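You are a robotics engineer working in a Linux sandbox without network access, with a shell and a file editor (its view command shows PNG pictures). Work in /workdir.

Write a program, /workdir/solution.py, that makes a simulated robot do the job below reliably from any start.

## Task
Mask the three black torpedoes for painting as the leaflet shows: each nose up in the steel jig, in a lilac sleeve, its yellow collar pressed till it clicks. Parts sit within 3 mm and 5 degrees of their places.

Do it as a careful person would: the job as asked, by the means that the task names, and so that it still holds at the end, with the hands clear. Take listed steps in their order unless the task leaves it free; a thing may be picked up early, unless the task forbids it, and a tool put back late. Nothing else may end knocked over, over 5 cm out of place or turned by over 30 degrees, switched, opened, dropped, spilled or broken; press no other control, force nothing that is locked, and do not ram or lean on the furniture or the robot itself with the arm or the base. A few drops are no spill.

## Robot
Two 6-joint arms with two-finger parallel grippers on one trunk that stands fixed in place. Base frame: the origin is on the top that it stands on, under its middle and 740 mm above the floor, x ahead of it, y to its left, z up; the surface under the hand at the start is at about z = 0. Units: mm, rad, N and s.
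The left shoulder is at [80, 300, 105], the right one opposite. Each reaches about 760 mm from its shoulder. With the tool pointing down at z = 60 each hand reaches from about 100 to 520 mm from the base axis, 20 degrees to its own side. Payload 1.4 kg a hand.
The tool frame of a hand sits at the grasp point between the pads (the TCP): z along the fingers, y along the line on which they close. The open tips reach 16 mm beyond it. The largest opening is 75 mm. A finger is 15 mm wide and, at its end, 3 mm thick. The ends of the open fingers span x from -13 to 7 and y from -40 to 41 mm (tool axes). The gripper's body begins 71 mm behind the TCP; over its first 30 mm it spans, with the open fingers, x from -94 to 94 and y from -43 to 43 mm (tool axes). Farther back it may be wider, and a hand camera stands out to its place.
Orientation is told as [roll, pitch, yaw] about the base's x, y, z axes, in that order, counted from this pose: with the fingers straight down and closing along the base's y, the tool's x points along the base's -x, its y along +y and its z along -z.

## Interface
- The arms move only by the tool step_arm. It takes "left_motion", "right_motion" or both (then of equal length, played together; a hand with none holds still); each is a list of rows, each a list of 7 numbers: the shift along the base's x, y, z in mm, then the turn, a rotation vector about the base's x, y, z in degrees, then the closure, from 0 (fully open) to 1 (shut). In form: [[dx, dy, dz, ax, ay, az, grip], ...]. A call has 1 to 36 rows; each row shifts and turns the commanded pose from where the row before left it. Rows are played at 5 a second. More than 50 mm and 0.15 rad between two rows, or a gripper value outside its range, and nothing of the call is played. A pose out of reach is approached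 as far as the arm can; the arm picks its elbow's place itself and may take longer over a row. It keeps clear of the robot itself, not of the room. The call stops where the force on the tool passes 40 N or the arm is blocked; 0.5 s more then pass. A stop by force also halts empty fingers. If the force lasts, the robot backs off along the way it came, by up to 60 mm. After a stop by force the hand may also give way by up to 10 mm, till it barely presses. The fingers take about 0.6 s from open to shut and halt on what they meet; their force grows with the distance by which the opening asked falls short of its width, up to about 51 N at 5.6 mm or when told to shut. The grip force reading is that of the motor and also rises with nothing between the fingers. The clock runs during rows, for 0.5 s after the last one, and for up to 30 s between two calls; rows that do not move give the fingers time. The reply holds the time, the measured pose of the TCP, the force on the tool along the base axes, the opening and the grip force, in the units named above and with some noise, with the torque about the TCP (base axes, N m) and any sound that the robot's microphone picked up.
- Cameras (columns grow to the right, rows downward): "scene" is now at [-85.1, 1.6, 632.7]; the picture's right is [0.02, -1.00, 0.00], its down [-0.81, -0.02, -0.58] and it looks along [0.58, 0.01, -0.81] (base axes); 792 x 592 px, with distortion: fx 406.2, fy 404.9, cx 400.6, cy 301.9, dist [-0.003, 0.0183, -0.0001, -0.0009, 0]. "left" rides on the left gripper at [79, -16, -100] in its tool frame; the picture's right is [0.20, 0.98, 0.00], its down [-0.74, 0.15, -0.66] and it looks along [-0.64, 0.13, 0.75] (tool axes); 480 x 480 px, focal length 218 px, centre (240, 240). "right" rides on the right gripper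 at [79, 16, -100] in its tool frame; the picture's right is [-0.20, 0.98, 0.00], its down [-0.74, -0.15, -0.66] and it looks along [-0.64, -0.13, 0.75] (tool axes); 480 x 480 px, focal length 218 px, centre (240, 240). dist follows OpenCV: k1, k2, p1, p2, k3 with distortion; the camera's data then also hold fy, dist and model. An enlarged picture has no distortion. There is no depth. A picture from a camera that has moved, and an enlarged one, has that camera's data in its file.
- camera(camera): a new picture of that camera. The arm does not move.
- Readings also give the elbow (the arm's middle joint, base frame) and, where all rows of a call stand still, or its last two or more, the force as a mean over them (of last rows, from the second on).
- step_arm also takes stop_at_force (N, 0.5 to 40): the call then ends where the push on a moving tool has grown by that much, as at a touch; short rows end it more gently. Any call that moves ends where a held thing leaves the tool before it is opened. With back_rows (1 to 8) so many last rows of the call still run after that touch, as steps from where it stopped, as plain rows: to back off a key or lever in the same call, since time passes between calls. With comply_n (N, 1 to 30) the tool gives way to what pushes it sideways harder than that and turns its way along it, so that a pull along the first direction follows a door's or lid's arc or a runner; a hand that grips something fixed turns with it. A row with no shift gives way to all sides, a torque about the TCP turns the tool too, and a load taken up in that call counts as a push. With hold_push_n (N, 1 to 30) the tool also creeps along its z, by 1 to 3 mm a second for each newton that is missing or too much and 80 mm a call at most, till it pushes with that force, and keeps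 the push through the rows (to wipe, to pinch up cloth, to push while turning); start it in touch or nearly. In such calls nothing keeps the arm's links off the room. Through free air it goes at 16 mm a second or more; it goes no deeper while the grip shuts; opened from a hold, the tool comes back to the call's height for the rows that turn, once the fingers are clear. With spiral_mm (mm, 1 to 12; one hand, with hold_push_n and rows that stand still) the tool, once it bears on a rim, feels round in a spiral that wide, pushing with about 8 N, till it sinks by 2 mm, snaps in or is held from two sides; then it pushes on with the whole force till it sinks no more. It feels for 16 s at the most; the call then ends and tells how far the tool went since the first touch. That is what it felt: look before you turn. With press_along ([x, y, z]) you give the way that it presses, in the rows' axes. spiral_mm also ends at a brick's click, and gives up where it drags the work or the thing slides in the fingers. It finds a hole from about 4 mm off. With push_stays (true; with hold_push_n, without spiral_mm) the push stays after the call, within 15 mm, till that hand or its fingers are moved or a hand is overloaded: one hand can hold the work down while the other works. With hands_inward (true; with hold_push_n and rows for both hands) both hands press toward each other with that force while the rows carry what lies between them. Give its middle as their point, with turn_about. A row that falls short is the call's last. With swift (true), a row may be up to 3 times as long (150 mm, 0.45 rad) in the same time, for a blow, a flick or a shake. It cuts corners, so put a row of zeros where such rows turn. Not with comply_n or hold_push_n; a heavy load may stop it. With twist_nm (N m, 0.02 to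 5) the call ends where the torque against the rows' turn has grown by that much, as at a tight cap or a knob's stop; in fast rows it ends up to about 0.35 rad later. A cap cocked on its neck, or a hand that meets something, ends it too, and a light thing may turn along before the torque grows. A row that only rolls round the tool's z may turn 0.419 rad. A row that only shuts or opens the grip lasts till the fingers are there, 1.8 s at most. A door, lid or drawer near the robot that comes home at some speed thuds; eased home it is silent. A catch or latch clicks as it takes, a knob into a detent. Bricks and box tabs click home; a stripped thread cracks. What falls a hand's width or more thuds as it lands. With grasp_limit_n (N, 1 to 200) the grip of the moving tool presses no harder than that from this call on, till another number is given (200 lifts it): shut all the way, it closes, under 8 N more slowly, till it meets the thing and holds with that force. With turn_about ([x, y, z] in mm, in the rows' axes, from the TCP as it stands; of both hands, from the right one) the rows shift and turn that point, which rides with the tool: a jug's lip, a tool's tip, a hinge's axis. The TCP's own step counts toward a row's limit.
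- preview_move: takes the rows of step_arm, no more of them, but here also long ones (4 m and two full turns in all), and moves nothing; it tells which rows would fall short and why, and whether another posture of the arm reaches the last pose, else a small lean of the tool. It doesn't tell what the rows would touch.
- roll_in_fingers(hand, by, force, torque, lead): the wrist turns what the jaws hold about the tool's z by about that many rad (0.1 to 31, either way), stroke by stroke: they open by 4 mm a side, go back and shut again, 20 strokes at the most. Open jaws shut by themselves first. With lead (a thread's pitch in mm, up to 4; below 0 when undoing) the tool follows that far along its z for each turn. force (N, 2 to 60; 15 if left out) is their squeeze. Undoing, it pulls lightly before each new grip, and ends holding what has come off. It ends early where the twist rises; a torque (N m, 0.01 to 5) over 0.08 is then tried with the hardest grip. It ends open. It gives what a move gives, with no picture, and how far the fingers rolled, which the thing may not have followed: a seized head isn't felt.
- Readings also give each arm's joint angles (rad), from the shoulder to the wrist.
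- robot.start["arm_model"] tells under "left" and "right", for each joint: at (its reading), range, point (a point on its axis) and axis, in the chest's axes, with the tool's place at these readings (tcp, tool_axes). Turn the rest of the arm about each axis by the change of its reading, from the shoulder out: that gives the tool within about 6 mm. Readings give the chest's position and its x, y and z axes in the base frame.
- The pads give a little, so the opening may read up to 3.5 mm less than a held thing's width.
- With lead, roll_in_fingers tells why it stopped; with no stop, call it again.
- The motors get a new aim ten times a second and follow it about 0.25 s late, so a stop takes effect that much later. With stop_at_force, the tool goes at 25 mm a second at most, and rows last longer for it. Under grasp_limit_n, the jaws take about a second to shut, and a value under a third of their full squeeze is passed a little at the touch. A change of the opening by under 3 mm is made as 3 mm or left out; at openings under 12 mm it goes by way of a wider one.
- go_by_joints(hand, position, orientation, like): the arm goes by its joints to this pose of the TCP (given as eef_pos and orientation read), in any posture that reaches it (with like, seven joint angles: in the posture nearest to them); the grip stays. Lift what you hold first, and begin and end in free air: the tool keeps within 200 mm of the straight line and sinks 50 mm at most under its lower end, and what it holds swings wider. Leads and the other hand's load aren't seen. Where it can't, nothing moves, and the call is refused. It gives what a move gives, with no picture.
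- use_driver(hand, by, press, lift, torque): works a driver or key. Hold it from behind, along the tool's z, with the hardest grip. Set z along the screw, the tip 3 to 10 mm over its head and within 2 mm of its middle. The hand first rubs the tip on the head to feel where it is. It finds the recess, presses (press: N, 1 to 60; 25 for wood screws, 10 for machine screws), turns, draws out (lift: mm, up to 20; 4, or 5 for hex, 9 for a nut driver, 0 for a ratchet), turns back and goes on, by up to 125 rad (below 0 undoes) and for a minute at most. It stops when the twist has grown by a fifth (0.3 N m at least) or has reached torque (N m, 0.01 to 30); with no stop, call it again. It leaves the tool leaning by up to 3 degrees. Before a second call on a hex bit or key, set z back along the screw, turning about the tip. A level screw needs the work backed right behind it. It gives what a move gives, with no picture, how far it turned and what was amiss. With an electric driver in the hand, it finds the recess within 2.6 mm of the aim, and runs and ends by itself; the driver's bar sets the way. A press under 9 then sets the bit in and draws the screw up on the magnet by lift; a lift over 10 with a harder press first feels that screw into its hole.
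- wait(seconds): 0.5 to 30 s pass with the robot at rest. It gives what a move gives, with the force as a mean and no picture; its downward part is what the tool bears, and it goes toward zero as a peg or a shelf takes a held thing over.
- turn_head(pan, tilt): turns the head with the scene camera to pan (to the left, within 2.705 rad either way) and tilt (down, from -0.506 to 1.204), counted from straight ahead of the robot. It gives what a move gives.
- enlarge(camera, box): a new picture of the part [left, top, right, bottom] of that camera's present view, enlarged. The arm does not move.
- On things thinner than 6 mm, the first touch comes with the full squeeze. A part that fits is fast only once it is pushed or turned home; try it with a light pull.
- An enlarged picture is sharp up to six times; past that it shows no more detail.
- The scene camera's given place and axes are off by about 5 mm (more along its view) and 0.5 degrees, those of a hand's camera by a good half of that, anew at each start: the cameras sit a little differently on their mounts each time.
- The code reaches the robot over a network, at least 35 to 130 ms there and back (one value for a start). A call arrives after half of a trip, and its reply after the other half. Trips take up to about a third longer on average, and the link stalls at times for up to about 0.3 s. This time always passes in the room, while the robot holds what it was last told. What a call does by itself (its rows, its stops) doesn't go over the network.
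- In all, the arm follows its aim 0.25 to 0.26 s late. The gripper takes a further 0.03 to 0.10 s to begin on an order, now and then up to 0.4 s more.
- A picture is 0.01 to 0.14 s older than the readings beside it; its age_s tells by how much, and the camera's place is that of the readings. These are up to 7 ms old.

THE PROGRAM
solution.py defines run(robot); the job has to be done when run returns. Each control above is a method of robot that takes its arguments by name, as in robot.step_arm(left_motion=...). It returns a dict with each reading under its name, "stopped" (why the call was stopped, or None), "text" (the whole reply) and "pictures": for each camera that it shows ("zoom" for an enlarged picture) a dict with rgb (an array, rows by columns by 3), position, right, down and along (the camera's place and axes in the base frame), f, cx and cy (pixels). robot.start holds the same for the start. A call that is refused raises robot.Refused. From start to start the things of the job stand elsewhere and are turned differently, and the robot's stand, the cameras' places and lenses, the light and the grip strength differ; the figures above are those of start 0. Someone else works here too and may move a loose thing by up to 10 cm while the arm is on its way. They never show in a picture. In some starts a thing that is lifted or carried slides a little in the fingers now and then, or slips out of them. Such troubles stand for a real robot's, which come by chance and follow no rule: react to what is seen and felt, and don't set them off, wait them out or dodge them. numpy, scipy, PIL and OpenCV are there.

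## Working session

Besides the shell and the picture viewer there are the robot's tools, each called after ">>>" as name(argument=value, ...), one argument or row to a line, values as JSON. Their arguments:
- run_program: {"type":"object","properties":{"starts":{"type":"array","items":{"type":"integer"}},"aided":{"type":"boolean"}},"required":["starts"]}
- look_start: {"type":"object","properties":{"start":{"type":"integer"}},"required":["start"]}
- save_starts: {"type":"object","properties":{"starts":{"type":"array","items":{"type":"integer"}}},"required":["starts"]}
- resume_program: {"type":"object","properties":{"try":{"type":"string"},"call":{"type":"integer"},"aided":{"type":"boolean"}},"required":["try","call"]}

Start 0 reads:
time_s: 0.0
left_eef_pos: [397.9, 298.3, 115.5]
left_orientation: [0.012, 0.009, 0.003]
left_ft_force: [-0.4, 0.0, 0.4]
left_ft_torque: [-0.03, 0.01, -0.02]
left_finger_gap: 74.9
left_grip_force: 0.0
left_joint angles: [0.009, 0.438, 0.0, 1.328, 1.384, 1.583, 0.014]
left_elbow: [192.1, 298.9, 344.1]
right_eef_pos: [408.2, -295.1, 122.0]
right_orientation: [0.011, -0.025, -0.009]
right_ft_force: [-0.1, -0.1, 0.3]
right_ft_torque: [0.06, 0.0, -0.02]
right_finger_gap: 74.9
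right_grip_force: 0.0
right_joint angles: [0.007, 0.45, 0.0, 1.279, 1.388, 1.56, 0.016]
right_elbow: [194.9, -299.1, 342.8]
chest position: [0.1, -0.0, 105.0]
chest axes: [[1.0, 0.0, 0.0], [0.0, 1.0, 0.0], [0.0, 0.0, 1.0]]
head pan, tilt: [0.023, 0.948]
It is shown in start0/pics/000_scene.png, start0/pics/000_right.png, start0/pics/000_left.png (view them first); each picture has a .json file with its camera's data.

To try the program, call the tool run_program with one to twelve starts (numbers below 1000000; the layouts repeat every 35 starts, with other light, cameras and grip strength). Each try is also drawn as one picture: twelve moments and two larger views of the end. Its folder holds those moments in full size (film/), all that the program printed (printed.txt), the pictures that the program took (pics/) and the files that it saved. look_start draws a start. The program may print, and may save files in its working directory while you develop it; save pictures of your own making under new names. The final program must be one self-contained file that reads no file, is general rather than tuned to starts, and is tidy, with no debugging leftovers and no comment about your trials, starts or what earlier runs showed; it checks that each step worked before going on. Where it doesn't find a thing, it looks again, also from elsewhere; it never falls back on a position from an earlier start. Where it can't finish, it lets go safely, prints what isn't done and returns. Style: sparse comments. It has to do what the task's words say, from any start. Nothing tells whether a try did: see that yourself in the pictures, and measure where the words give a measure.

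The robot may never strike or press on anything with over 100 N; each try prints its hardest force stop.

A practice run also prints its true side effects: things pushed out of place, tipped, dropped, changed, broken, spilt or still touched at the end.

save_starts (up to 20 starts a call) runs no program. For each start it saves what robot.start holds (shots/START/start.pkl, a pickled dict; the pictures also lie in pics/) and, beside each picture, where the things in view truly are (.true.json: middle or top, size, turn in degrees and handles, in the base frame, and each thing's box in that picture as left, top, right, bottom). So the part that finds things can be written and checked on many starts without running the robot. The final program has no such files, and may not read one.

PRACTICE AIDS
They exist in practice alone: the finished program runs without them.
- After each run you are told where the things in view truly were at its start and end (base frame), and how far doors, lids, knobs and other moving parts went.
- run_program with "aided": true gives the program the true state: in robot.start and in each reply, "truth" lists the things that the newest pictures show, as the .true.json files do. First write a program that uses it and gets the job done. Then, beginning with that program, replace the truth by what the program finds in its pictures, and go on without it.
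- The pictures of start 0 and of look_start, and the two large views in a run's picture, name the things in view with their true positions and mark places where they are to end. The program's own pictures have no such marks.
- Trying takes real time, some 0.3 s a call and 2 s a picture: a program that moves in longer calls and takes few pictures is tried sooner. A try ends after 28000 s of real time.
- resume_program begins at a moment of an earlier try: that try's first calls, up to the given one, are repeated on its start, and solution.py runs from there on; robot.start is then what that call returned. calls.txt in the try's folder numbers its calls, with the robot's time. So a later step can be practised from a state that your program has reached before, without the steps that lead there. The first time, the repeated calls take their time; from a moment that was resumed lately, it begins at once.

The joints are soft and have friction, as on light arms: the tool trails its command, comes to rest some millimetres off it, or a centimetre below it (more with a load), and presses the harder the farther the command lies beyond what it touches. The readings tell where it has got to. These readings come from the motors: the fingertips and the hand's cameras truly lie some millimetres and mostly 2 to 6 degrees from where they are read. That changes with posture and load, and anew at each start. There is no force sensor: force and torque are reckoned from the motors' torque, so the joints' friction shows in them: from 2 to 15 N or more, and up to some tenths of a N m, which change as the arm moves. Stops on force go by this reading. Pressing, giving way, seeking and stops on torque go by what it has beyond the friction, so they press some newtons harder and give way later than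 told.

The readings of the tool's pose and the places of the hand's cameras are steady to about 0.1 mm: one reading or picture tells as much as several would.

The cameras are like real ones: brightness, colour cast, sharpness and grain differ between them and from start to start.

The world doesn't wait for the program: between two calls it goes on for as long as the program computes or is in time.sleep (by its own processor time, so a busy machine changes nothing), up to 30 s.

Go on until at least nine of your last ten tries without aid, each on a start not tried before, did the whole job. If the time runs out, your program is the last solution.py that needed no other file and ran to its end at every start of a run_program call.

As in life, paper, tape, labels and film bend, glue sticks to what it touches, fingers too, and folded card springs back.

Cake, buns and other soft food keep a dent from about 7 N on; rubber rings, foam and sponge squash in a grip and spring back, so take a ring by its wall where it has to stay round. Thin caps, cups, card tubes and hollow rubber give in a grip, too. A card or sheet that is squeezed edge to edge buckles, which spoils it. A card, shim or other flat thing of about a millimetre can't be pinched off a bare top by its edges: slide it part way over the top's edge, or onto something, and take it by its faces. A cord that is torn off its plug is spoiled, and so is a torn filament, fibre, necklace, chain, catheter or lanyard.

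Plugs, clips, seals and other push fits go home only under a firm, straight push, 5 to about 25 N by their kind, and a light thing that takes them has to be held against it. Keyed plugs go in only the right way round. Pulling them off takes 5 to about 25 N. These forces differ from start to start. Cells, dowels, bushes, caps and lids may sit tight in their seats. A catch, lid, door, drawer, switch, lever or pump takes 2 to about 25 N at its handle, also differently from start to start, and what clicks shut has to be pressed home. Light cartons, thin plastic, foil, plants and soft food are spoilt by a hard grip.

```bash
cd /workdir && ls -laR . | head -50 && cat start0/pics/*.json; nproc; free -g; python3 -c "import cv2, numpy, scipy; print(cv2.__version__, numpy.__version__, scipy.__version__)"
```

```text
.:
total 16
drwxr-xr-x  4 agent agent 4096 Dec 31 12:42 .
drwxr-xr-x 22 root  root  4096 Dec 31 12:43 ..
drwxr-xr-x  2 agent agent 4096 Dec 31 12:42 pics
drwxr-xr-x  3 agent agent 4096 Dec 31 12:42 start0

./pics:
total 8
drwxr-xr-x 2 agent agent 4096 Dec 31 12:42 .
drwxr-xr-x 4 agent agent 4096 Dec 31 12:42 ..

./start0:
total 12
drwxr-xr-x 3 agent agent 4096 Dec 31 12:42 .
drwxr-xr-x 4 agent agent 4096 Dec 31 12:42 ..
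drwxr-xr-x 2 agent agent 4096 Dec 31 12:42 pics

./start0/pics:
total 1268
drwxr-xr-x 2 agent agent   4096 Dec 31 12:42 .
drwxr-xr-x 3 agent agent   4096 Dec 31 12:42 ..
-rw-r--r-- 1 agent agent    191 Jan  1  1970 000_left.json
-rw-r--r-- 1 agent agent 282374 Jan  1  1970 000_left.png
-rw-r--r-- 1 agent agent    197 Jan  1  1970 000_right.json
-rw-r--r-- 1 agent agent 297098 Jan  1  1970 000_right.png
-rw-r--r-- 1 agent agent    271 Jan  1  1970 000_scene.json
-rw-r--r-- 1 agent agent 694576 Jan  1  1970 000_scene.png
{"position": [320.9, 280.2, 216.2], "right": [-0.206, 0.9784, 0.0144], "down": [0.7437, 0.147, 0.6522], "along": [0.636, 0.145, -0.7579], "f": 218.0, "cx": 240.0, "cy": 240.0, "age_s": 0.052}{"position": [326.9, -279.7, 221.1], "right": [0.2117, 0.9772, 0.0158], "down": [0.7203, -0.1669, 0.6733], "along": [0.6606, -0.1311, -0.7392], "f": 218.0, "cx": 240.0, "cy": 240.0, "age_s": 0.028}{"position": [-85.1, 1.6, 632.7], "right": [0.0224, -0.9997, 0.0], "down": [-0.8116, -0.0182, -0.584], "along": [0.5838, 0.0131, -0.8118], "f": 406.2, "cx": 400.6, "cy": 301.9, "fy": 404.9, "dist": [-0.003, 0.0183, -0.0001, -0.0009, 0], "model": "radial", "age_s": 0.025}2
               total        used        free      shared  buff/cache   available
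Mem:               3           0           3           0           0           3
Swap:              0           0           0
4.12.0 2.3.5 1.16.1
```

View /workdir/start0/pics/000_scene.png

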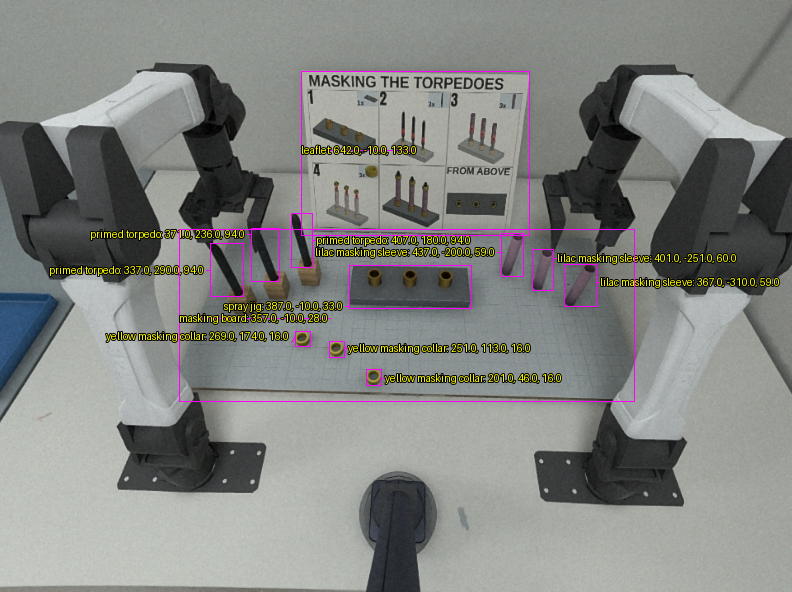

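View /workdir/start0/pics/000_right.png

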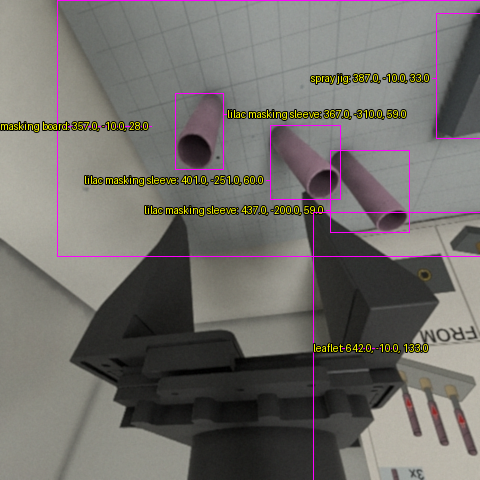

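View /workdir/start0/pics/000_left.png

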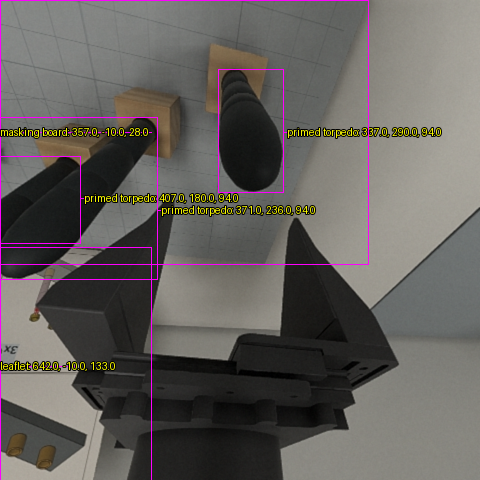

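>>> save_starts(
  starts=[0,1,2,3,4,5,6,7,8,9,10,11,12,13,14,15,16,17,18,19],
)

```text
shots/0: start.pkl, pics/000_scene.true.json, pics/000_right.true.json, pics/000_left.true.json
shots/1: start.pkl, pics/000_scene.true.json, pics/000_right.true.json, pics/000_left.true.json
shots/2: start.pkl, pics/000_scene.true.json, pics/000_right.true.json, pics/000_left.true.json
shots/3: start.pkl, pics/000_scene.true.json, pics/000_right.true.json, pics/000_left.true.json
shots/4: start.pkl, pics/000_scene.true.json, pics/000_right.true.json, pics/000_left.true.json
shots/5: start.pkl, pics/000_scene.true.json, pics/000_right.true.json, pics/000_left.true.json
shots/6: start.pkl, pics/000_scene.true.json, pics/000_right.true.json, pics/000_left.true.json
shots/7: start.pkl, pics/000_scene.true.json, pics/000_right.true.json, pics/000_left.true.json
shots/8: start.pkl, pics/000_scene.true.json, pics/000_right.true.json, pics/000_left.true.json
shots/9: start.pkl, pics/000_scene.true.json, pics/000_right.true.json, pics/000_left.true.json
shots/10: start.pkl, pics/000_scene.true.json, pics/000_right.true.json, pics/000_left.true.json
shots/11: start.pkl, pics/000_scene.true.json, pics/000_right.true.json, pics/000_left.true.json
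shots/12: start.pkl, pics/000_scene.true.json, pics/000_right.true.json, pics/000_left.true.json
shots/13: start.pkl, pics/000_scene.true.json, pics/000_right.true.json, pics/000_left.true.json
shots/14: start.pkl, pics/000_scene.true.json, pics/000_right.true.json, pics/000_left.true.json
shots/15: start.pkl, pics/000_scene.true.json, pics/000_right.true.json, pics/000_left.true.json
shots/16: start.pkl, pics/000_scene.true.json, pics/000_right.true.json, pics/000_left.true.json
shots/17: start.pkl, pics/000_scene.true.json, pics/000_right.true.json, pics/000_left.true.json
shots/18: start.pkl, pics/000_scene.true.json, pics/000_right.true.json, pics/000_left.true.json
shots/19: start.pkl, pics/000_scene.true.json, pics/000_right.true.json, pics/000_left.true.json
```

```bash
cd /workdir && ls -R shots | head -40; cat shots/0/pics/*scene*.true.json
```

```text
shots:
0
1
10
11
12
13
14
15
16
17
18
19
2
3
4
5
6
7
8
9

shots/0:
pics
start.pkl

shots/0/pics:
000_left.json
000_left.png
000_left.true.json
000_right.json
000_right.png
000_right.true.json
000_scene.json
000_scene.png
000_scene.true.json

shots/1:
pics
start.pkl
{"time_s": 0.0, "things": [{"name": "primed torpedo", "centre": [407.0, 180.0, 94.0], "size": [15.0, 15.0, 168.0], "yaw": -90.0, "tilt": 0, "foot_top_z": [10.0, 178.0], "box": [291, 213, 312, 267]}, {"name": "lilac masking sleeve", "centre": [437.0, -200.0, 59.0], "size": [19.0, 18.0, 98.0], "yaw": -90.0, "tilt": 0, "foot_top_z": [10.0, 108.0], "box": [501, 233, 523, 276]}, {"name": "primed torpedo", "centre": [371.0, 236.0, 94.0], "size": [15.0, 15.0, 168.0], "yaw": -105.0, "tilt": 0, "foot_top_z": [10.0, 178.0], "box": [251, 228, 279, 281]}, {"name": "lilac masking sleeve", "centre": [401.0, -251.0, 60.0], "size": [19.0, 18.0, 98.0], "yaw": -91.0, "tilt":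 7, "foot_top_z": [10.0, 109.0], "box": [532, 249, 553, 290]}, {"name": "primed torpedo", "centre": [337.0, 290.0, 94.0], "size": [15.0, 15.0, 168.0], "yaw": -90.0, "tilt": 0, "foot_top_z": [10.0, 178.0], "box": [210, 243, 243, 296]}, {"name": "lilac masking sleeve", "centre": [367.0, -310.0, 59.0], "size": [19.0, 18.0, 98.0], "yaw": -90.0, "tilt": 0, "foot_top_z": [10.0, 108.0], "box": [564, 264, 596, 306]}, {"name": "yellow masking collar", "centre": [201.0, 46.0, 16.0], "size": [24.0, 22.0, 12.0], "yaw": -126.0, "tilt": 0, "foot_top_z": [10.0, 22.0], "box": [366, 369, 381, 385]}, {"name": "yellow masking collar", "centre": [269.0, 174.0, 16.0], "size": [24.0, 22.0, 12.0], "yaw": -140.0, "tilt": 0, "foot_top_z": [10.0, 22.0], "box": [295, 331, 310, 346]}, {"name": "yellow masking collar", "centre": [251.0, 113.0, 16.0], "size": [24.0, 22.0, 12.0], "yaw": 25.0, "tilt": 0, "foot_top_z": [10.0, 22.0], "box": [329, 341, 344, 357]}, {"name": "spray jig", "centre": [387.0, -10.0, 33.0], "size": [220.0, 80.0, 46.0], "yaw": -90.0, "tilt": 0, "foot_top_z": [10.0, 56.0], "box": [349, 265, 471, 308]}, {"name": "masking board", "centre": [357.0, -10.0, 28.0], "size": [760.0, 360.0, 55.0], "yaw": -90.0, "tilt": 0, "foot_top_z": [0.0, 55.0], "box": [179, 229, 634, 401]}, {"name": "leaflet", "centre": [642.0, -10.0, 133.0], "size": [420.0, 193.0, 265.0], "yaw": -90.0, "tilt": 0, "foot_top_z": [0.0, 265.0], "box": [301, 71, 529, 235]}]}
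```

>>> save_starts(
  starts=[20,21,22,23,24,25,26,27,28,29,30,31,32,33,34],
)

```text
shots/20: start.pkl, pics/000_scene.true.json, pics/000_right.true.json, pics/000_left.true.json
shots/21: start.pkl, pics/000_scene.true.json, pics/000_right.true.json, pics/000_left.true.json
shots/22: start.pkl, pics/000_scene.true.json, pics/000_right.true.json, pics/000_left.true.json
shots/23: start.pkl, pics/000_scene.true.json, pics/000_right.true.json, pics/000_left.true.json
shots/24: start.pkl, pics/000_scene.true.json, pics/000_right.true.json, pics/000_left.true.json
shots/25: start.pkl, pics/000_scene.true.json, pics/000_right.true.json, pics/000_left.true.json
shots/26: start.pkl, pics/000_scene.true.json, pics/000_right.true.json, pics/000_left.true.json
shots/27: start.pkl, pics/000_scene.true.json, pics/000_right.true.json, pics/000_left.true.json
shots/28: start.pkl, pics/000_scene.true.json, pics/000_right.true.json, pics/000_left.true.json
shots/29: start.pkl, pics/000_scene.true.json, pics/000_right.true.json, pics/000_left.true.json
shots/30: start.pkl, pics/000_scene.true.json, pics/000_right.true.json, pics/000_left.true.json
shots/31: start.pkl, pics/000_scene.true.json, pics/000_right.true.json, pics/000_left.true.json
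shots/32: start.pkl, pics/000_scene.true.json, pics/000_right.true.json, pics/000_left.true.json
shots/33: start.pkl, pics/000_scene.true.json, pics/000_right.true.json, pics/000_left.true.json
shots/34: start.pkl, pics/000_scene.true.json, pics/000_right.true.json, pics/000_left.true.json
```

```bash
cd /workdir && python3 -c "
import pickle,json
s=pickle.load(open('shots/0/start.pkl','rb'))
for k,v in s.items():
    if k!='pictures': print(k,':',v)
for k,v in s['pictures'].items():
    print(k,{a:(b if a!='rgb' else b.shape) for a,b in v.items()})
for i in range(35):
    t=json.load(open(f'shots/{i}/pics/000_scene.true.json'))['things']
    print(i)
    for n in sorted(set(x['name'] for x in t)):
        print('   ',n,[ (x['centre'],x['yaw'],x['tilt']) for x in t if x['name']==n], [x['size'] for x in t if x['name']==n][0])
" | cut -c1-1500 | head -150
```

```text
stopped : None
text : time_s: 0.0
left_eef_pos: [397.9, 298.3, 115.5]
left_orientation: [0.012, 0.009, 0.003]
left_ft_force: [-0.4, 0.0, 0.4]
left_ft_torque: [-0.03, 0.01, -0.02]
left_finger_gap: 74.9
left_grip_force: 0.0
left_joint angles: [0.009, 0.438, 0.0, 1.328, 1.384, 1.583, 0.014]
left_elbow: [192.1, 298.9, 344.1]
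right_eef_pos: [408.2, -295.1, 122.0]
right_orientation: [0.011, -0.025, -0.009]
right_ft_force: [-0.1, -0.1, 0.3]
right_ft_torque: [0.06, 0.0, -0.02]
right_finger_gap: 74.9
right_grip_force: 0.0
right_joint angles: [0.007, 0.45, 0.0, 1.279, 1.388, 1.56, 0.016]
right_elbow: [194.9, -299.1, 342.8]
chest position: [0.1, -0.0, 105.0]
chest axes: [[1.0, 0.0, 0.0], [0.0, 1.0, 0.0], [0.0, 0.0, 1.0]]
head pan, tilt: [0.023, 0.948]
time_s : 0.0
left_eef_pos : [397.9, 298.3, 115.5]
left_orientation : [0.012, 0.009, 0.003]
left_ft_force : [-0.4, 0.0, 0.4]
left_ft_torque : [-0.03, 0.01, -0.02]
left_finger_gap : 74.9
left_grip_force : 0.0
left_joint angles : [0.009, 0.438, 0.0, 1.328, 1.384, 1.583, 0.014]
left_elbow : [192.1, 298.9, 344.1]
right_eef_pos : [408.2, -295.1, 122.0]
right_orientation : [0.011, -0.025, -0.009]
right_ft_force : [-0.1, -0.1, 0.3]
right_ft_torque : [0.06, 0.0, -0.02]
right_finger_gap : 74.9
right_grip_force : 0.0
right_joint angles : [0.007, 0.45, 0.0, 1.279, 1.388, 1.56, 0.016]
right_elbow : [194.9, -299.1, 342.8]
chest position : [0.1, -0.0, 105.0]
chest axes : [[1.0, 0.0, 0.0], [0.0, 1.0, 0.0], [0.0, 0.0, 1.0]]
head pan, tilt : [0.023, 0.948]
arm_model : {'left': {'at': [0.00925, 0.43843, 0.00017, 1.32802, 1.3844, 1.58319, 0.01326], 'range': [[-2.58309, 3.01942], [-1.53589, 2.05949], [0.0, 0.0], [0.03491, 3.05433], [-1.53589, 1.53589], [0.03491, 3.10669], [-2.05949, 2.05949]], 'point': [[60.0, 300.0, -40.9], [80.0, 299.8, 0.0], [80.0, 299.8, 0.0], [192.1, 298.7, 239.1], [444.0, 296.4, 250.3], [482.9, 296.1, 176.0], [443.0, 296.9, 141.0]], 'axis': [[0.0, 0.0, -1.0], [0.0093, 1.0, 0.0], [0.0, 0.0, 0.0], [0.0093, 1.0, 0.0], [0.0093, 1.0, 0.0], [0.9999, -0.0093, -0.0092], [0.0091, -0.0125, 0.9999]], 'slides': [False, False, False, False, False, False, False],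 'tcp': [397.8, 298.3, 10.4], 'tool_axes': [[-1.0, -0.0039, 0.0091], [-0.0038, 0.9999, 0.0125], [-0.0091, 0.0125, -0.9999]]}, 'right': {'at': [0.0075, 0.45047, 0.0, 1.27863, 1.38789, 1.56067, 0.01623], 'range': [[-2.58309, 3.01942], [-1.53589, 2.05949], [0.0, 0.0], [0.03491, 3.05433], [-1.53589, 1.53589], [0.03491, 3.10669], [-2.05949, 2.05949]], 'point': [[60.0, -300.0, -40.9], [80.0, -299.8, 0.0], [80.0, -299.8, 0.0], [194.9, -299.0, 237.7], [446.3, -297.1, 258.3], [487.6, -296.8, 185.3], [449.0, -296.7, 149.1]], 'axis': [[0.0, 0.0, 1.0], [-0.0075, 1.0, 0.0], [0.0, 0.0, 0.0], [-0.0075, 1.0, 0.0], [-0.0075, 1.0, 0.0], [-0.9997, -0.0075, -0.0246], [0.0246, 0.0103, -0.9996]], 'slides': [False, False, False, False, False, False, False], 'tcp': [408.2, -295.0, 17.0], 'tool_axes': [[-0.9997, 0.0088, -0.0245], [0.0085, 0.9999, 0.0105], [0.0246, 0.0103, -0.9996]]}}
scene {'position': array([-85.1,   1.6, 632.7]), 'right': array([ 0.0224, -0.9997,  0.    ]), 'down': array([-0.8116, -0.0182, -0.584 ]), 'along': array([ 0.5838,  0.0131, -0.8118]), 'f': 406.2, 'cx': 400.6, 'cy': 301.9, 'fy': 404.9, 'dist': array([-0.003 ,  0.0183, -0.0001, -0.0009,  0.    ]), 'model': 'radial', 'age_s': 0.025, 'rgb': (592, 792, 3)}
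right {'position': array([ 326.9, -279.7,  221.1]), 'right': array([0.2117, 0.9772, 0.0158]), 'down': array([ 0.7203, -0.1669,  0.6733]), 'along': array([ 0.6606, -0.1311, -0.7392]), 'f': 218.0, 'cx': 240.0, 'cy': 240.0, 'age_s': 0.028, 'rgb': (480, 480, 3)}
left {'position': array([320.9, 280.2, 216.2]), 'right': array([-0.206 ,  0.9784,  0.0144]), 'down': array([0.7437, 0.147 , 0.6522]), 'along': array([ 0.636 ,  0.145 , -0.7579]), 'f': 218.0, 'cx': 240.0, 'cy': 240.0, 'age_s': 0.052, 'rgb': (480, 480, 3)}
0
    leaflet [([642.0, -10.0, 133.0], -90.0, 0)] [420.0, 193.0, 265.0]
    lilac masking sleeve [([437.0, -200.0, 59.0], -90.0, 0), ([401.0, -251.0, 60.0], -91.0, 7), ([367.0, -310.0, 59.0], -90.0, 0)] [19.0, 18.0, 98.0]
    masking board [([357.0, -10.0, 28.0], -90.0, 0)] [760.0, 360.0, 55.0]
    primed torpedo [([407.0, 180.0, 94.0], -90.0, 0), ([371.0, 236.0, 94.0], -105.0, 0), ([337.0, 290.0, 94.0], -90.0, 0)] [15.0, 15.0, 168.0]
    spray jig [([387.0, -10.0, 33.0], -90.0, 0)] [220.0, 80.0, 46.0]
    yellow masking collar [([201.0, 46.0, 16.0], -126.0, 0), ([269.0, 174.0, 16.0], -140.0, 0), ([251.0, 113.0, 16.0], 25.0, 0)] [24.0, 22.0, 12.0]
1
    leaflet [([642.0, 90.0, 133.0], -90.0, 0)] [420.0, 193.0, 265.0]
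    lilac masking sleeve [([437.0, -100.0, 59.0], -90.0, 0), ([402.0, -155.0, 59.0], -90.0, 0), ([367.0, -210.0, 59.0], -90.0, 0)] [19.0, 18.0, 98.0]
    masking board [([357.0, 90.0, 28.0], -90.0, 0)] [760.0, 360.0, 55.0]
    primed torpedo [([407.0, 280.0, 94.0], -90.0, 0), ([372.0, 335.0, 94.0], -90.0, 0), ([337.0, 390.0, 94.0], -90.0, 0)] [15.0, 15.0, 168.0]
    spray jig [([387.0, 90.0, 33.0], -90.0, 0)] [220.0, 80.0, 46.0]
    yellow masking collar [([202.0, -55.0, 16.0], 18.0, 0), ([254.0, -150.0, 16.0], -91.0, 0), ([217.0, 67.0, 16.0], 121.0, 0)] [24.0, 22.0, 12.0]
2
    blue tray [([247.0, 635.0, 13.0], -90.0, 0)] [190.0, 200.0, 25.0]
    leaflet [([642.0, -110.0, 133.0], -90.0, 0)] [420.0, 193.0, 265.0]
    lilac masking sleeve [([437.0, -300.0, 59.0], -90.0, 0), ([402.0, -355.0, 59.0], -90.0, 0), ([367.0, -410.0, 59.0], -90.0, 0)] [19.0, 18.0, 98.0]
    masking board [([357.0, -110.0, 28.0], -90.0, 0)] [760.0, 360.0, 55.0]
    primed torpedo [([407.0, 80.0, 94.0], -90.0, 0), ([372.0, 135.0, 94.0], -90.0, 0), ([337.0, 190.0, 94.0], -90.0, 0)] [15.0, 15.0, 168.0]
    spray jig [([387.0, -110.0, 33.0], -90.0, 0)] [220.0, 80.0, 46.0]
    yellow masking collar [([258.0, -348.0, 16.0], -93.0, 0), ([226.0, -157.0, 16.0], -74.0, 0), ([203.0, -213.0, 16.0], 36.0, 0)] [24.0, 22.0, 12.0]
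3
    blue tray [([247.0, 685.0, 13.0], -90.0, 0)] [190.0, 200.0, 25.0]
    leaflet [([647.0, -57.0, 133.0], -89.0, 0)] [420.0, 193.0, 265.0]
    lilac masking sleeve [([437.0, -250.0, 59.0], -90.0, 0), ([402.0, -306.0, 59.0], -88.0, 0), ([367.0, -360.0, 59.0], -90.0, 0)] [19.0, 18.0, 98.0]
    masking board [([357.0, -60.0, 28.0], -90.0, 0)] [760.0, 360.0, 55.0]
    primed torpedo [([407.0, 130.0, 94.0], -90.0, 0), ([372.0, 185.0, 94.0], -90.0, 0), ([337.0, 240.0, 94.0], -90.0, 0)] [15.0, 15.0, 168.0]
    spray jig [([387.0, -60.0, 33.0], -90.0, 0)] [220.0, 80.0, 46.0]
    yellow masking collar [([189.0, -192.0, 16.0], -24.0, 0), ([312.0, -416.0, 16.0], -32.0, 0), ([203.0, 20.0, 16.0], -109.0, 0)] [24.0, 22.0, 12.0]
4
    blue tray [([197.0, 635.0, 13.0], -90.0, 0)] [190.0, 200.0, 25.0]
    leaflet [([598.0, -139.0, 133.0], -91.0, 0)] [420.0, 193.0, 265.0]
    lilac masking sleeve [([387.0, -300.0, 59.0], -83.0, 0), ([352.0, -355.0, 59.0], -90.0, 0), ([317.0, -410.0, 59.0], -90.0, 0)] [19.0, 18.0, 98.0]
    masking board [([307.0, -110.0, 28.0], -90.0, 0)] [760.0, 360.0, 55.0]
    primed torpedo [([357.0, 80.0, 94.0], -90.0, 0), ([322.0, 135.0, 94.0], -90.0, 0), ([287.0, 190.0, 94.0], -90.0, 0)] [15.0, 15.0, 168.0]
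    spray jig [([337.0, -110.0, 33.0], -90.0, 0)] [220.0, 80.0, 46.0]
    yellow masking collar [([253.0, -274.0, 16.0], 86.0, 0), ([235.0, -126.0, 16.0], -5.0, 0)] [24.0, 22.0, 12.0]
5
    blue tray [([247.0, 635.0, 13.0], -90.0, 0)] [190.0, 200.0, 25.0]
    leaflet [([643.0, -101.0, 133.0], -90.0, 0)] [420.0, 193.0, 265.0]
    lilac masking sleeve [([437.0, -300.0, 59.0], -90.0, 0), ([402.0, -355.0, 59.0], -90.0, 0), ([367.0, -410.0, 59.0], -90.0, 0)] [19.0, 18.0, 98.0]
    masking board [([357.0, -110.0, 28.0], -90.0, 0)] [760.0, 360.0, 55.0]
    primed torpedo [([407.0, 80.0, 94.0], -90.0, 0), ([372.0, 135.0, 94.0], -90.0, 0), ([337.0, 190.0, 94.0], -90.0, 0)] [15.0, 15.0, 168.0]
    spray jig [([387.0, -110.0, 33.0], -90.0, 0)] [220.0, 80.0, 46.0]
    yellow masking collar [([236.0, -356.0, 16.0], 106.0, 0), ([195.0, -103.0, 16.0], -22.0, 0), ([275.0, -226.0, 16.0], 44.0, 0)] [24.0, 22.0, 12.0]
6
    blue tray [([247.0, 635.0, 13.0], -90.0, 0)] [190.0, 200.0, 25.0]
    leaflet [([642.0, -110.0, 133.0], -90.0, 0)] [420.0, 193.0, 265.0]
    lilac masking sleeve [([437.0, -300.0, 59.0], -90.0, 0), ([402.0, -355.0, 59.0], -90.0, 0), ([367.0, -410.0, 59.0], -90.0, 0)] [19.0, 18.0, 98.0]
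    masking board [([357.0, -110.0, 28.0], -90.0, 0)] [760.0, 360.0, 55.0]
    primed torpedo [([407.0, 80.0, 94.0], -90.0, 0), ([372.0, 135.0, 94.0], -90.0, 0), ([337.0, 190.0, 94.0], -90.0, 0)] [15.0, 15.0, 168.0]
    spray jig [([387.0, -110.0, 33.0], -90.0, 0)] [220.0, 80.0, 46.0]
    yellow masking collar [([185.0, -163.0, 16.0], -109.0, 0), ([303.0, -366.0, 16.0], -171.0, 0), ([232.0, -353.0, 16.0], -53.0, 0)] [24.0, 22.0, 12.0]
7
    blue tray [([247.0, 635.0, 13.0], -90.0, 0)] [190.0, 200.0, 25.0]
    leaflet [([645.0, -92.0, 133.0], -91.0, 0)] [420.0, 193.0, 265.0]
    lilac masking sleeve [([437.0, -300.0, 59.0], -90.0, 0), ([402.0, -355.0, 59.0], -90.0, 0), ([367.0, -410.0, 59.0], -90.0, 0)] [19.0, 18.0, 98.0]
    masking board [([357.0, -110.0, 28.0], -90.0, 0)] [760.0, 360.0, 55.0]
    primed torpedo [([407.0, 80.0, 94.0], -90.0, 0), ([372.0, 135.0, 94.0], -90.0, 0), ([337.0, 190.0, 94.0], -90.0, 0)] [15.0, 15.0, 168.0]
    spray jig [([387.0, -110.0, 33.0], -90.0, 0)] [220.0, 80.0, 46.0]
    yellow masking collar [([193.0, -194.0, 16.0], 74.0, 0), ([306.0, 47.0, 16.0], 8.0, 0), ([252.0, -120.0, 16.0], -119.0, 0)] [24.0, 22.0, 12.0]
8
    blue tray [([247.0, 635.0, 13.0], -90.0, 0)] [190.0, 200.0, 25.0]
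    lilac masking sleeve [([437.0, -300.0, 59.0], -90.0, 0), ([402.0, -355.0, 59.0], -90.0, 0), ([367.0, -410.0, 59.0], -90.0, 0)] [19.0, 18.0, 98.0]
    masking board [([357.0, -110.0, 28.0], -90.0, 0)] [760.0, 360.0, 55.0]
    primed torpedo [([407.0, 80.0, 94.0], -90.0, 0), ([372.0, 135.0, 94.0], -90.0, 0), ([337.0, 190.0, 94.0], -90.0, 0)] [15.0, 15.0, 168.0]
    spray jig [([387.0, -110.0, 33.0], -90.0, 0)] [220.0, 80.0, 46.0]
    yellow masking collar [([242.0, -390.0, 16.0], 129.0, 0), ([229.0, -50.0, 16.0], 16.0, 0), ([303.0, -131.0, 16.0], -85.0, 0)] [24.0, 22.0, 12.0]
9
    leaflet [([592.0, -110.0, 133.0], -90.0, 0)] [420.0, 193.0, 265.0]
    lilac masking sleeve [([386.0, -305.0, 60.0], -48.0, 7), ([352.0, -355.0, 59.0], -90.0, 0), ([317.0, -410.0, 59.0], -90.0, 0)] [19.0, 18.0, 98.0]
    masking board [([307.0, -110.0, 28.0], -90.0, 0)] [760.0, 360.0, 55.0]
    primed torpedo [([357.0, 80.0, 94.0], -90.0, 0), ([322.0, 135.0, 94.0], -90.0, 0), ([287.0, 190.0, 94.0], -90.0, 0)] [15.0, 15.0, 168.0]
    spray jig [([337.0, -110.0, 33.0], -90.0, 0)] [220.0, 80.0, 46.0]
    yellow masking collar [([180.0, -28.0, 16.0], -136.0, 0), ([253.0, -120.0, 16.0], 8.0, 0)] [24.0, 22.0, 12.0]
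10
    lilac masking sleeve [([387.0, -349.0, 59.0], -89.0, 0), ([352.0, -405.0, 59.0], -90.0, 0), ([317.0, -460.0, 59.0], -90.0, 0)] [19.0, 18.0, 98.0]
    masking board [([307.0, -160.0, 28.0], -90.0, 0)] [760.0, 360.0, 55.0]
    primed torpedo [([357.0, 30.0, 94.0], -90.0, 0), ([322.0, 85.0, 94.0], -90.0, 0), ([287.0, 140.0, 94.0], -90.0, 0)] [15.0, 15.0, 168.0]
    spray jig [([337.0, -160.0, 33.0], -90.0, 0)] [220.0, 80.0, 46.0]
    yellow masking collar [([212.0, -441.0, 16.0], 64.0, 0), ([138.0, -195.0, 16.0], -43.0, 0), ([179.0, -123.0, 16.0], -92.0, 0)] [24.0, 22.0, 12.0]
11
    leaflet [([642.0, -110.0, 133.0], -90.0, 0)] [420.0, 193.0, 265.0]
    lilac masking sleeve [([437.0, -300.0, 59.0], -90.0, 0), ([402.0, -355.0, 59.0], -90.0, 0), ([367.0, -410.0, 59.0], -90.0, 0)] [19.0, 18.0, 98.0]
    masking board [([357.0, -110.0, 28.0], -90.0, 0)] [760.0, 360.0, 55.0]
    primed torpedo [([407.0, 80.0, 94.0], -90.0, 0), ([372.0, 135.0, 94.0], -90.0, 0), ([337.0, 190.0, 94.0], -90.0, 0)] [15.0, 15.0, 168.0]
    spray jig [([387.0, -110.0, 33.0], -90.0, 0)] [220.0, 80.0, 46.0]
    yellow masking collar [([265.0, -247.0, 16.0], 78.0, 0), ([288.0, -457.0, 16.0], -20.0, 0), ([254.0, -92.0, 16.0], 98.0, 0)] [24.0, 22.0, 12.0]
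12
    blue tray [([247.0, 635.0, 13.0], -90.0, 0)] [190.0, 200.0, 25.0]
    leaflet [([648.0, -129.0, 133.0], -89.0, 0)] [420.0, 193.0, 265.0]
    lilac masking sleeve [([437.0, -300.0, 59.0], -90.0, 0), ([402.0, -355.0, 59.0], -90.0, 0), ([367.0, -410.0, 59.0], -90.0, 0)] [19.0, 18.0, 98.0]
    masking board [([357.0, -110.0, 28.0], -90.0, 0)] [760.0, 360.0, 55.0]
    primed torpedo [([407.0, 80.0, 94.0], -90.0, 0), ([372.0, 135.0, 94.0], -90.0, 0), ([337.0, 190.0, 94.0], -90.0, 0)] [15.0, 15.0, 168.0]
    spray jig [([387.0, -110.0, 33.0], -90.0, 0)] [220.0, 80.0, 46.0]
    yellow masking collar [([251.0, -5.0, 16.0], -68.0, 0), ([247.0, -71.0, 16.0], -133.0, 0), ([191.0, -201.0, 16.0], 49.0, 0)] [24.0, 22.0, 12.0]
13
    leaflet [([592.0, -60.0, 133.0], -90.0, 0)] [420.0, 193.0, 265.0]
    lilac masking sleeve [([387.0, -250.0, 59.0], -90.0, 0), ([352.0, -305.0, 59.0], -90.0, 0), ([317.0, -360.0, 59.0], -90.0, 0)] [19.0, 18.0, 98.0]
    masking board [([307.0, -60.0, 28.0], -90.0, 0)] [760.0, 360.0, 55.0]
    primed torpedo [([357.0, 130.0, 94.0], -90.0, 0), ([322.0, 185.0, 94.0], -90.0, 0), ([287.0, 240.0, 94.0], -105.0, 0)] [15.0, 15.0, 168.0]
    spray jig [([337.0, -60.0, 33.0], -90.0, 0)] [220.0, 80.0, 46.0]
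    yellow masking collar [([183.0, 146.0, 16.0], 121.0, 0), ([209.0, -187.0, 16.0], 57.0, 0), ([223.0, -1.0, 16.0], 139.0, 0)] [24.0, 22.0, 12.0]
14Exception ignored on flushing sys.stdout:
BrokenPipeError: [Errno 32] Broken pipe
```

```bash
cd /workdir && python3 -c "
import pickle,json
for i in range(35):
    t=json.load(open(f'shots/{i}/pics/000_scene.true.json'))['things']
    s=pickle.load(open(f'shots/{i}/start.pkl','rb'))
    g=lambda n:[x for x in t if x['name']==n]
    f=lambda L:' '.join('(%d,%d%s)'%(x['centre'][0],x['centre'][1],(',t%d'%x['tilt'] if x['tilt'] else '')) for x in L)
    print(i,'jig',f(g('spray jig')),g('spray jig')[0]['yaw'],'T',f(g('primed torpedo')),'S',f(g('lilac masking sleeve')),'C',f(g('yellow masking collar')), 'L',f(g('leaflet')), set(x['name'] for x in t)-{'spray jig','primed torpedo','lilac masking sleeve','yellow masking collar','leaflet','masking board'})
    print('      ',s['left_eef_pos'],s['right_eef_pos'],s['head pan, tilt'],s['pictures']['scene']['position'],s['chest position'], g('spray jig')[0]['foot_top_z'], g('primed torpedo')[0]['size'])
"
python3 -c "
import cv2,numpy as np
ims=[cv2.imread(f'/workdir/shots/{i}/pics/000_scene.png') for i in (1,2,4,10,17,25)]
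cv2.imwrite('/tmp/m.png',np.vstack([np.hstack(ims[i:i+2]) for i in (0,2,4)]))
"
```

```text
0 jig (387,-10) -90.0 T (407,180) (371,236) (337,290) S (437,-200) (401,-251,t7) (367,-310) C (201,46) (269,174) (251,113) L (642,-10) set()
       [397.9, 298.3, 115.5] [408.2, -295.1, 122.0] [0.023, 0.948] [-85.1   1.6 632.7] [0.1, -0.0, 105.0] [10.0, 56.0] [15.0, 15.0, 168.0]
1 jig (387,90) -90.0 T (407,280) (372,335) (337,390) S (437,-100) (402,-155) (367,-210) C (202,-55) (254,-150) (217,67) L (642,90) set()
       [397.9, 297.0, 113.5] [398.3, -294.2, 122.2] [0.131, 0.976] [-87.5   9.5 630.5] [-0.1, -0.0, 105.1] [10.0, 56.0] [15.0, 15.0, 168.0]
2 jig (387,-110) -90.0 T (407,80) (372,135) (337,190) S (437,-300) (402,-355) (367,-410) C (258,-348) (226,-157) (203,-213) L (642,-110) {'blue tray'}
       [397.6, 294.2, 113.0] [398.2, -294.3, 121.7] [-0.333, 0.929] [-88.2 -24.9 634.1] [-0.1, -0.0, 104.9] [10.0, 56.0] [15.0, 15.0, 168.0]
3 jig (387,-60) -90.0 T (407,130) (372,185) (337,240) S (437,-250) (402,-306) (367,-360) C (189,-192) (312,-416) (203,20) L (647,-57) {'blue tray'}
       [398.1, 295.9, 107.4] [395.4, -300.8, 125.3] [-0.145, 0.972] [-87.4 -10.6 630.9] [0.1, -0.1, 105.0] [10.0, 56.0] [15.0, 15.0, 168.0]
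4 jig (337,-110) -90.0 T (357,80) (322,135) (287,190) S (387,-300) (352,-355) (317,-410) C (253,-274) (235,-126) L (598,-139) {'blue tray'}
       [397.5, 293.5, 114.8] [398.3, -293.7, 122.1] [-0.099, 0.89] [-82.1  -7.9 637. ] [0.1, 0.1, 105.0] [10.0, 56.0] [15.0, 15.0, 168.0]
5 jig (387,-110) -90.0 T (407,80) (372,135) (337,190) S (437,-300) (402,-355) (367,-410) C (236,-356) (195,-103) (275,-226) L (643,-101) {'blue tray'}
       [398.0, 293.9, 115.2] [398.2, -295.2, 122.5] [-0.358, 0.974] [-91.3 -25.6 630.7] [-0.0, -0.2, 104.9] [10.0, 56.0] [15.0, 15.0, 168.0]
6 jig (387,-110) -90.0 T (407,80) (372,135) (337,190) S (437,-300) (402,-355) (367,-410) C (185,-163) (303,-366) (232,-353) L (642,-110) {'blue tray'}
       [397.2, 294.1, 115.5] [398.4, -294.1, 122.5] [-0.265, 0.951] [-88.  -19.6 632.3] [-0.1, -0.2, 105.2] [10.0, 56.0] [15.0, 15.0, 168.0]
7 jig (387,-110) -90.0 T (407,80) (372,135) (337,190) S (437,-300) (402,-355) (367,-410) C (193,-194) (306,47) (252,-120) L (645,-92) {'blue tray'}
       [397.6, 294.6, 115.0] [398.6, -294.6, 122.0] [-0.298, 1.002] [-91.8 -21.  628.6] [-0.2, -0.2, 105.0] [10.0, 56.0] [15.0, 15.0, 168.0]
8 jig (387,-110) -90.0 T (407,80) (372,135) (337,190) S (437,-300) (402,-355) (367,-410) C (242,-390) (229,-50) (303,-131) L  {'blue tray'}
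       [395.9, 294.4, 116.3] [242.8, -491.6, 122.6] [-0.183, 1.021] [-91.  -12.8 627.4] [0.0, -0.1, 104.9] [10.0, 56.0] [15.0, 15.0, 168.0]
9 jig (337,-110) -90.0 T (357,80) (322,135) (287,190) S (386,-305,t7) (352,-355) (317,-410) C (180,-28) (253,-120) L (592,-110) set()
       [397.1, 293.9, 114.2] [392.5, -264.2, 126.0] [-0.216, 0.892] [-83.6 -16.8 636.8] [0.2, 0.0, 105.0] [10.0, 56.0] [15.0, 15.0, 168.0]
10 jig (337,-160) -90.0 T (357,30) (322,85) (287,140) S (387,-349) (352,-405) (317,-460) C (212,-441) (138,-195) (179,-123) L  set()
       [398.1, 294.4, 118.8] [210.2, -513.1, 125.0] [-0.401, 0.848] [-85.8 -31.6 640.3] [0.2, 0.1, 105.0] [10.0, 56.0] [15.0, 15.0, 168.0]
11 jig (387,-110) -90.0 T (407,80) (372,135) (337,190) S (437,-300) (402,-355) (367,-410) C (265,-247) (288,-457) (254,-92) L (642,-110) set()
       [397.6, 293.5, 109.0] [399.1, -294.1, 122.5] [-0.271, 1.051] [-94.2 -18.2 625.3] [-0.1, -0.1, 105.1] [10.0, 56.0] [15.0, 15.0, 168.0]
12 jig (387,-110) -90.0 T (407,80) (372,135) (337,190) S (437,-300) (402,-355) (367,-410) C (251,-5) (247,-71) (191,-201) L (648,-129) {'blue tray'}
       [397.6, 294.4, 115.3] [398.3, -294.3, 122.7] [-0.342, 0.829] [-83.1 -27.4 641.9] [0.1, 0.0, 104.8] [10.0, 56.0] [15.0, 15.0, 168.0]
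13 jig (337,-60) -90.0 T (357,130) (322,185) (287,240) S (387,-250) (352,-305) (317,-360) C (183,146) (209,-187) (223,-1) L (592,-60) set()
       [398.2, 296.6, 127.6] [398.0, -293.8, 121.3] [-0.031, 1.033] [-90.6  -2.2 626.5] [0.0, 0.2, 105.0] [10.0, 56.0] [15.0, 15.0, 168.0]
14 jig (387,-110) -90.0 T (407,80) (372,135) (337,190) S (437,-300) (402,-355) (367,-410) C (290,-141) (208,16) (271,-67) L (642,-110) {'blue tray'}
       [397.3, 294.8, 115.9] [397.8, -295.0, 122.7] [-0.038, 0.927] [-83.9  -3.  634.3] [0.1, -0.0, 105.2] [10.0, 56.0] [15.0, 15.0, 168.0]
15 jig (387,90) -90.0 T (408,280) (372,335) (337,390) S (437,-100) (402,-155) (367,-210) C (184,-63) (186,13) (185,62) L (646,97) set()
       [398.0, 297.2, 111.1] [398.0, -294.2, 121.7] [0.215, 0.88] [-82.9  16.9 637.9] [0.1, -0.1, 105.1] [10.0, 56.0] [15.0, 15.0, 168.0]
16 jig (387,-110) -90.0 T (407,80) (372,135) (337,190) S (437,-300) (402,-355) (367,-410) C (237,-338) (293,-102) (267,-400) L (645,-114) {'blue tray'}
       [398.1, 293.6, 114.3] [397.2, -294.3, 128.9] [-0.209, 1.07] [-94.6 -13.9 624. ] [0.1, 0.2, 105.0] [10.0, 56.0] [15.0, 15.0, 168.0]
17 jig (387,-110) -90.0 T (407,80) (372,135) (337,190) S (437,-300) (402,-355) (367,-410) C (206,1) (298,-318) (310,-460) L (648,-112) {'blue tray'}
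       [397.8, 294.1, 119.7] [398.4, -294.5, 122.7] [-0.108, 0.96] [-86.2  -8.  631.8] [-0.0, 0.1, 105.1] [10.0, 56.0] [15.0, 15.0, 168.0]
18 jig (387,-60) -90.0 T (407,130) (372,185) (337,240) S (437,-250) (402,-305) (367,-360) C (285,-378) (278,-52) (258,-314) L (642,-60) {'blue tray'}
       [398.8, 295.0, 117.3] [397.3, -294.5, 125.8] [0.052, 0.981] [-87.3   3.8 630.2] [-0.1, 0.0, 105.0] [10.0, 56.0] [15.0, 15.0, 168.0]
19 jig (385,-115) -90.0 T (406,75) (371,130) (337,185) S (434,-306) (399,-361) (364,-415) C (205,-16) (239,-349) (313,-434) L  {'blue tray'}
       [397.9, 293.7, 105.4] [249.4, -483.9, 121.0] [-0.143, 0.981] [-87.9 -10.5 630.2] [0.0, 0.1, 105.0] [10.0, 56.0] [15.0, 15.0, 168.0]
20 jig (337,-10) -90.0 T (357,180) (322,235) (288,290) S (387,-200) (352,-255) (317,-310) C (207,84) (242,34) (247,-338) L (592,-10) set()
       [398.4, 293.9, 129.7] [398.2, -293.8, 125.6] [0.003, 0.981] [-8.670e+01  3.000e-01  6.296e+02] [-0.1, 0.0, 105.1] [10.0, 56.0] [15.0, 15.0, 168.0]
21 jig (387,-110) -90.0 T (407,80) (372,135) (337,190) S (437,-300) (402,-355) (367,-410) C (240,-170) (267,18) (248,-112) L (642,-110) {'blue tray'}
       [397.4, 294.3, 108.8] [397.8, -294.4, 121.9] [-0.141, 0.92] [-84.2 -10.8 634.8] [-0.0, 0.0, 104.9] [10.0, 56.0] [15.0, 15.0, 168.0]
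22 jig (387,-110) -90.0 T (407,80) (372,135) (337,190) S (437,-300) (402,-355) (367,-410) C (230,-294) (278,-304) (274,1) L (646,-119) {'blue tray'}
       [397.4, 294.0, 115.2] [398.8, -294.3, 122.0] [-0.187, 0.857] [-81.2 -14.8 639.7] [0.1, 0.0, 105.1] [10.0, 56.0] [15.0, 15.0, 168.0]
23 jig (337,-160) -90.0 T (357,30) (322,85) (287,140) S (387,-350) (352,-405) (317,-460) C (206,29) (238,-144) L (592,-160) {'blue tray'}
       [397.5, 294.2, 121.2] [396.4, -294.5, 126.9] [-0.414, 1.087] [-99.9 -26.4 622.9] [0.0, 0.1, 105.1] [10.0, 56.0] [15.0, 15.0, 168.0]
24 jig (387,-110) -90.0 T (407,80) (372,135) (337,190) S (437,-300) (402,-355) (367,-410) C (204,-66) (264,-130) (264,-261) L (642,-110) {'blue tray'}
       [398.5, 293.9, 108.2] [398.3, -294.8, 122.7] [-0.127, 1.042] [-91.7  -8.7 625.9] [-0.3, 0.2, 105.2] [10.0, 56.0] [15.0, 15.0, 168.0]
25 jig (387,-10) -90.0 T (407,180) (372,235) (336,289) S (437,-200) (402,-250,t7) (367,-310) C (279,177) (279,30) (205,-220) L (648,-21) set()
       [398.1, 295.3, 113.9] [407.4, -294.9, 122.6] [-0.15, 1.033] [-91.4 -10.4 626.5] [0.1, -0.1, 105.1] [10.0, 56.0] [15.0, 15.0, 168.0]
26 jig (337,-160) -90.0 T (357,30) (322,85) (287,140) S (387,-350) (352,-405) (317,-460) C (213,-124) (211,-8) (251,-187) L (592,-160) {'blue tray'}
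       [396.8, 294.3, 116.1] [398.1, -294.1, 122.9] [-0.389, 1.018] [-94.7 -26.7 627.6] [-0.0, 0.1, 105.0] [10.0, 56.0] [15.0, 15.0, 168.0]
27 jig (387,-110) -90.0 T (407,80) (372,135) (337,190) S (437,-300) (402,-355) (367,-410) C (304,-416) (230,-159) (258,-95) L (642,-110) {'blue tray'}
       [398.0, 293.2, 116.6] [397.2, -295.0, 123.5] [-0.073, 0.764] [-75.4  -6.1 647.3] [-0.0, 0.2, 105.1] [10.0, 56.0] [15.0, 15.0, 168.0]
28 jig (387,-110) -90.0 T (407,80) (372,135) (337,190) S (437,-300) (402,-355) (367,-410) C (213,-131) (284,-127) (215,-379) L (642,-110) {'blue tray'}
       [398.0, 293.6, 121.6] [397.4, -294.9, 127.7] [-0.091, 0.909] [-83.1  -7.  635.5] [-0.3, -0.0, 105.0] [10.0, 56.0] [15.0, 15.0, 168.0]
29 jig (387,-60) -90.0 T (407,130) (372,185) (337,240) S (438,-250) (402,-305) (367,-360) C (269,-83) (276,-340) (260,-187) L (645,-70) {'blue tray'}
       [398.3, 295.3, 120.6] [398.8, -294.9, 126.8] [-0.162, 1.049] [-92.5 -11.1 625.4] [0.1, 0.1, 105.0] [10.0, 56.0] [15.0, 15.0, 168.0]
30 jig (387,90) -90.0 T (407,280) (372,335) (337,390) S (437,-100) (402,-155) (367,-210) C (306,-225) (214,99) (190,27) L (649,89) set()
       [399.6, 295.0, 112.8] [398.1, -294.8, 122.1] [0.127, 0.962] [-86.6   9.5 631.6] [0.0, -0.1, 105.0] [10.0, 56.0] [15.0, 15.0, 168.0]
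31 jig (387,-110) -90.0 T (407,80) (372,135) (337,190) S (437,-300) (402,-355) (367,-410) C (292,-253) (290,28) (279,-124) L (642,-110) {'blue tray'}
       [398.0, 294.4, 118.1] [398.3, -294.8, 122.0] [-0.086, 0.817] [-78.1  -7.  642.9] [0.1, -0.2, 105.0] [10.0, 56.0] [15.0, 15.0, 168.0]
32 jig (387,90) -90.0 T (407,280) (372,335) (337,390) S (437,-100) (402,-155) (367,-210) C (197,-161) (281,-136) (198,-69) L (642,90) set()
       [398.3, 298.3, 114.1] [398.2, -294.6, 123.8] [0.316, 0.853] [-83.6  24.9 639.9] [-0.0, 0.0, 105.0] [10.0, 56.0] [15.0, 15.0, 168.0]
33 jig (337,-210) -90.0 T (357,-20) (322,35) (287,90) S (387,-400) (352,-455) C (236,-17) (134,-166) (180,-166) L (592,-210) {'blue tray'}
       [397.0, 294.4, 114.5] [397.5, -294.0, 121.8] [-0.265, 1.012] [-91.7 -18.5 627.9] [0.1, 0.1, 105.0] [10.0, 56.0] [15.0, 15.0, 168.0]
34 jig (337,-60) -90.0 T (357,130) (322,185) (287,240) S (385,-250,t2) (352,-305) (317,-360) C (159,-10) (205,-299) (160,-177) L (592,-60) set()
       [397.4, 294.8, 129.3] [397.7, -293.4, 122.3] [-0.166, 1.052] [-92.9 -11.2 625.1] [0.1, 0.1, 105.2] [10.0, 56.0] [15.0, 15.0, 168.0]
```

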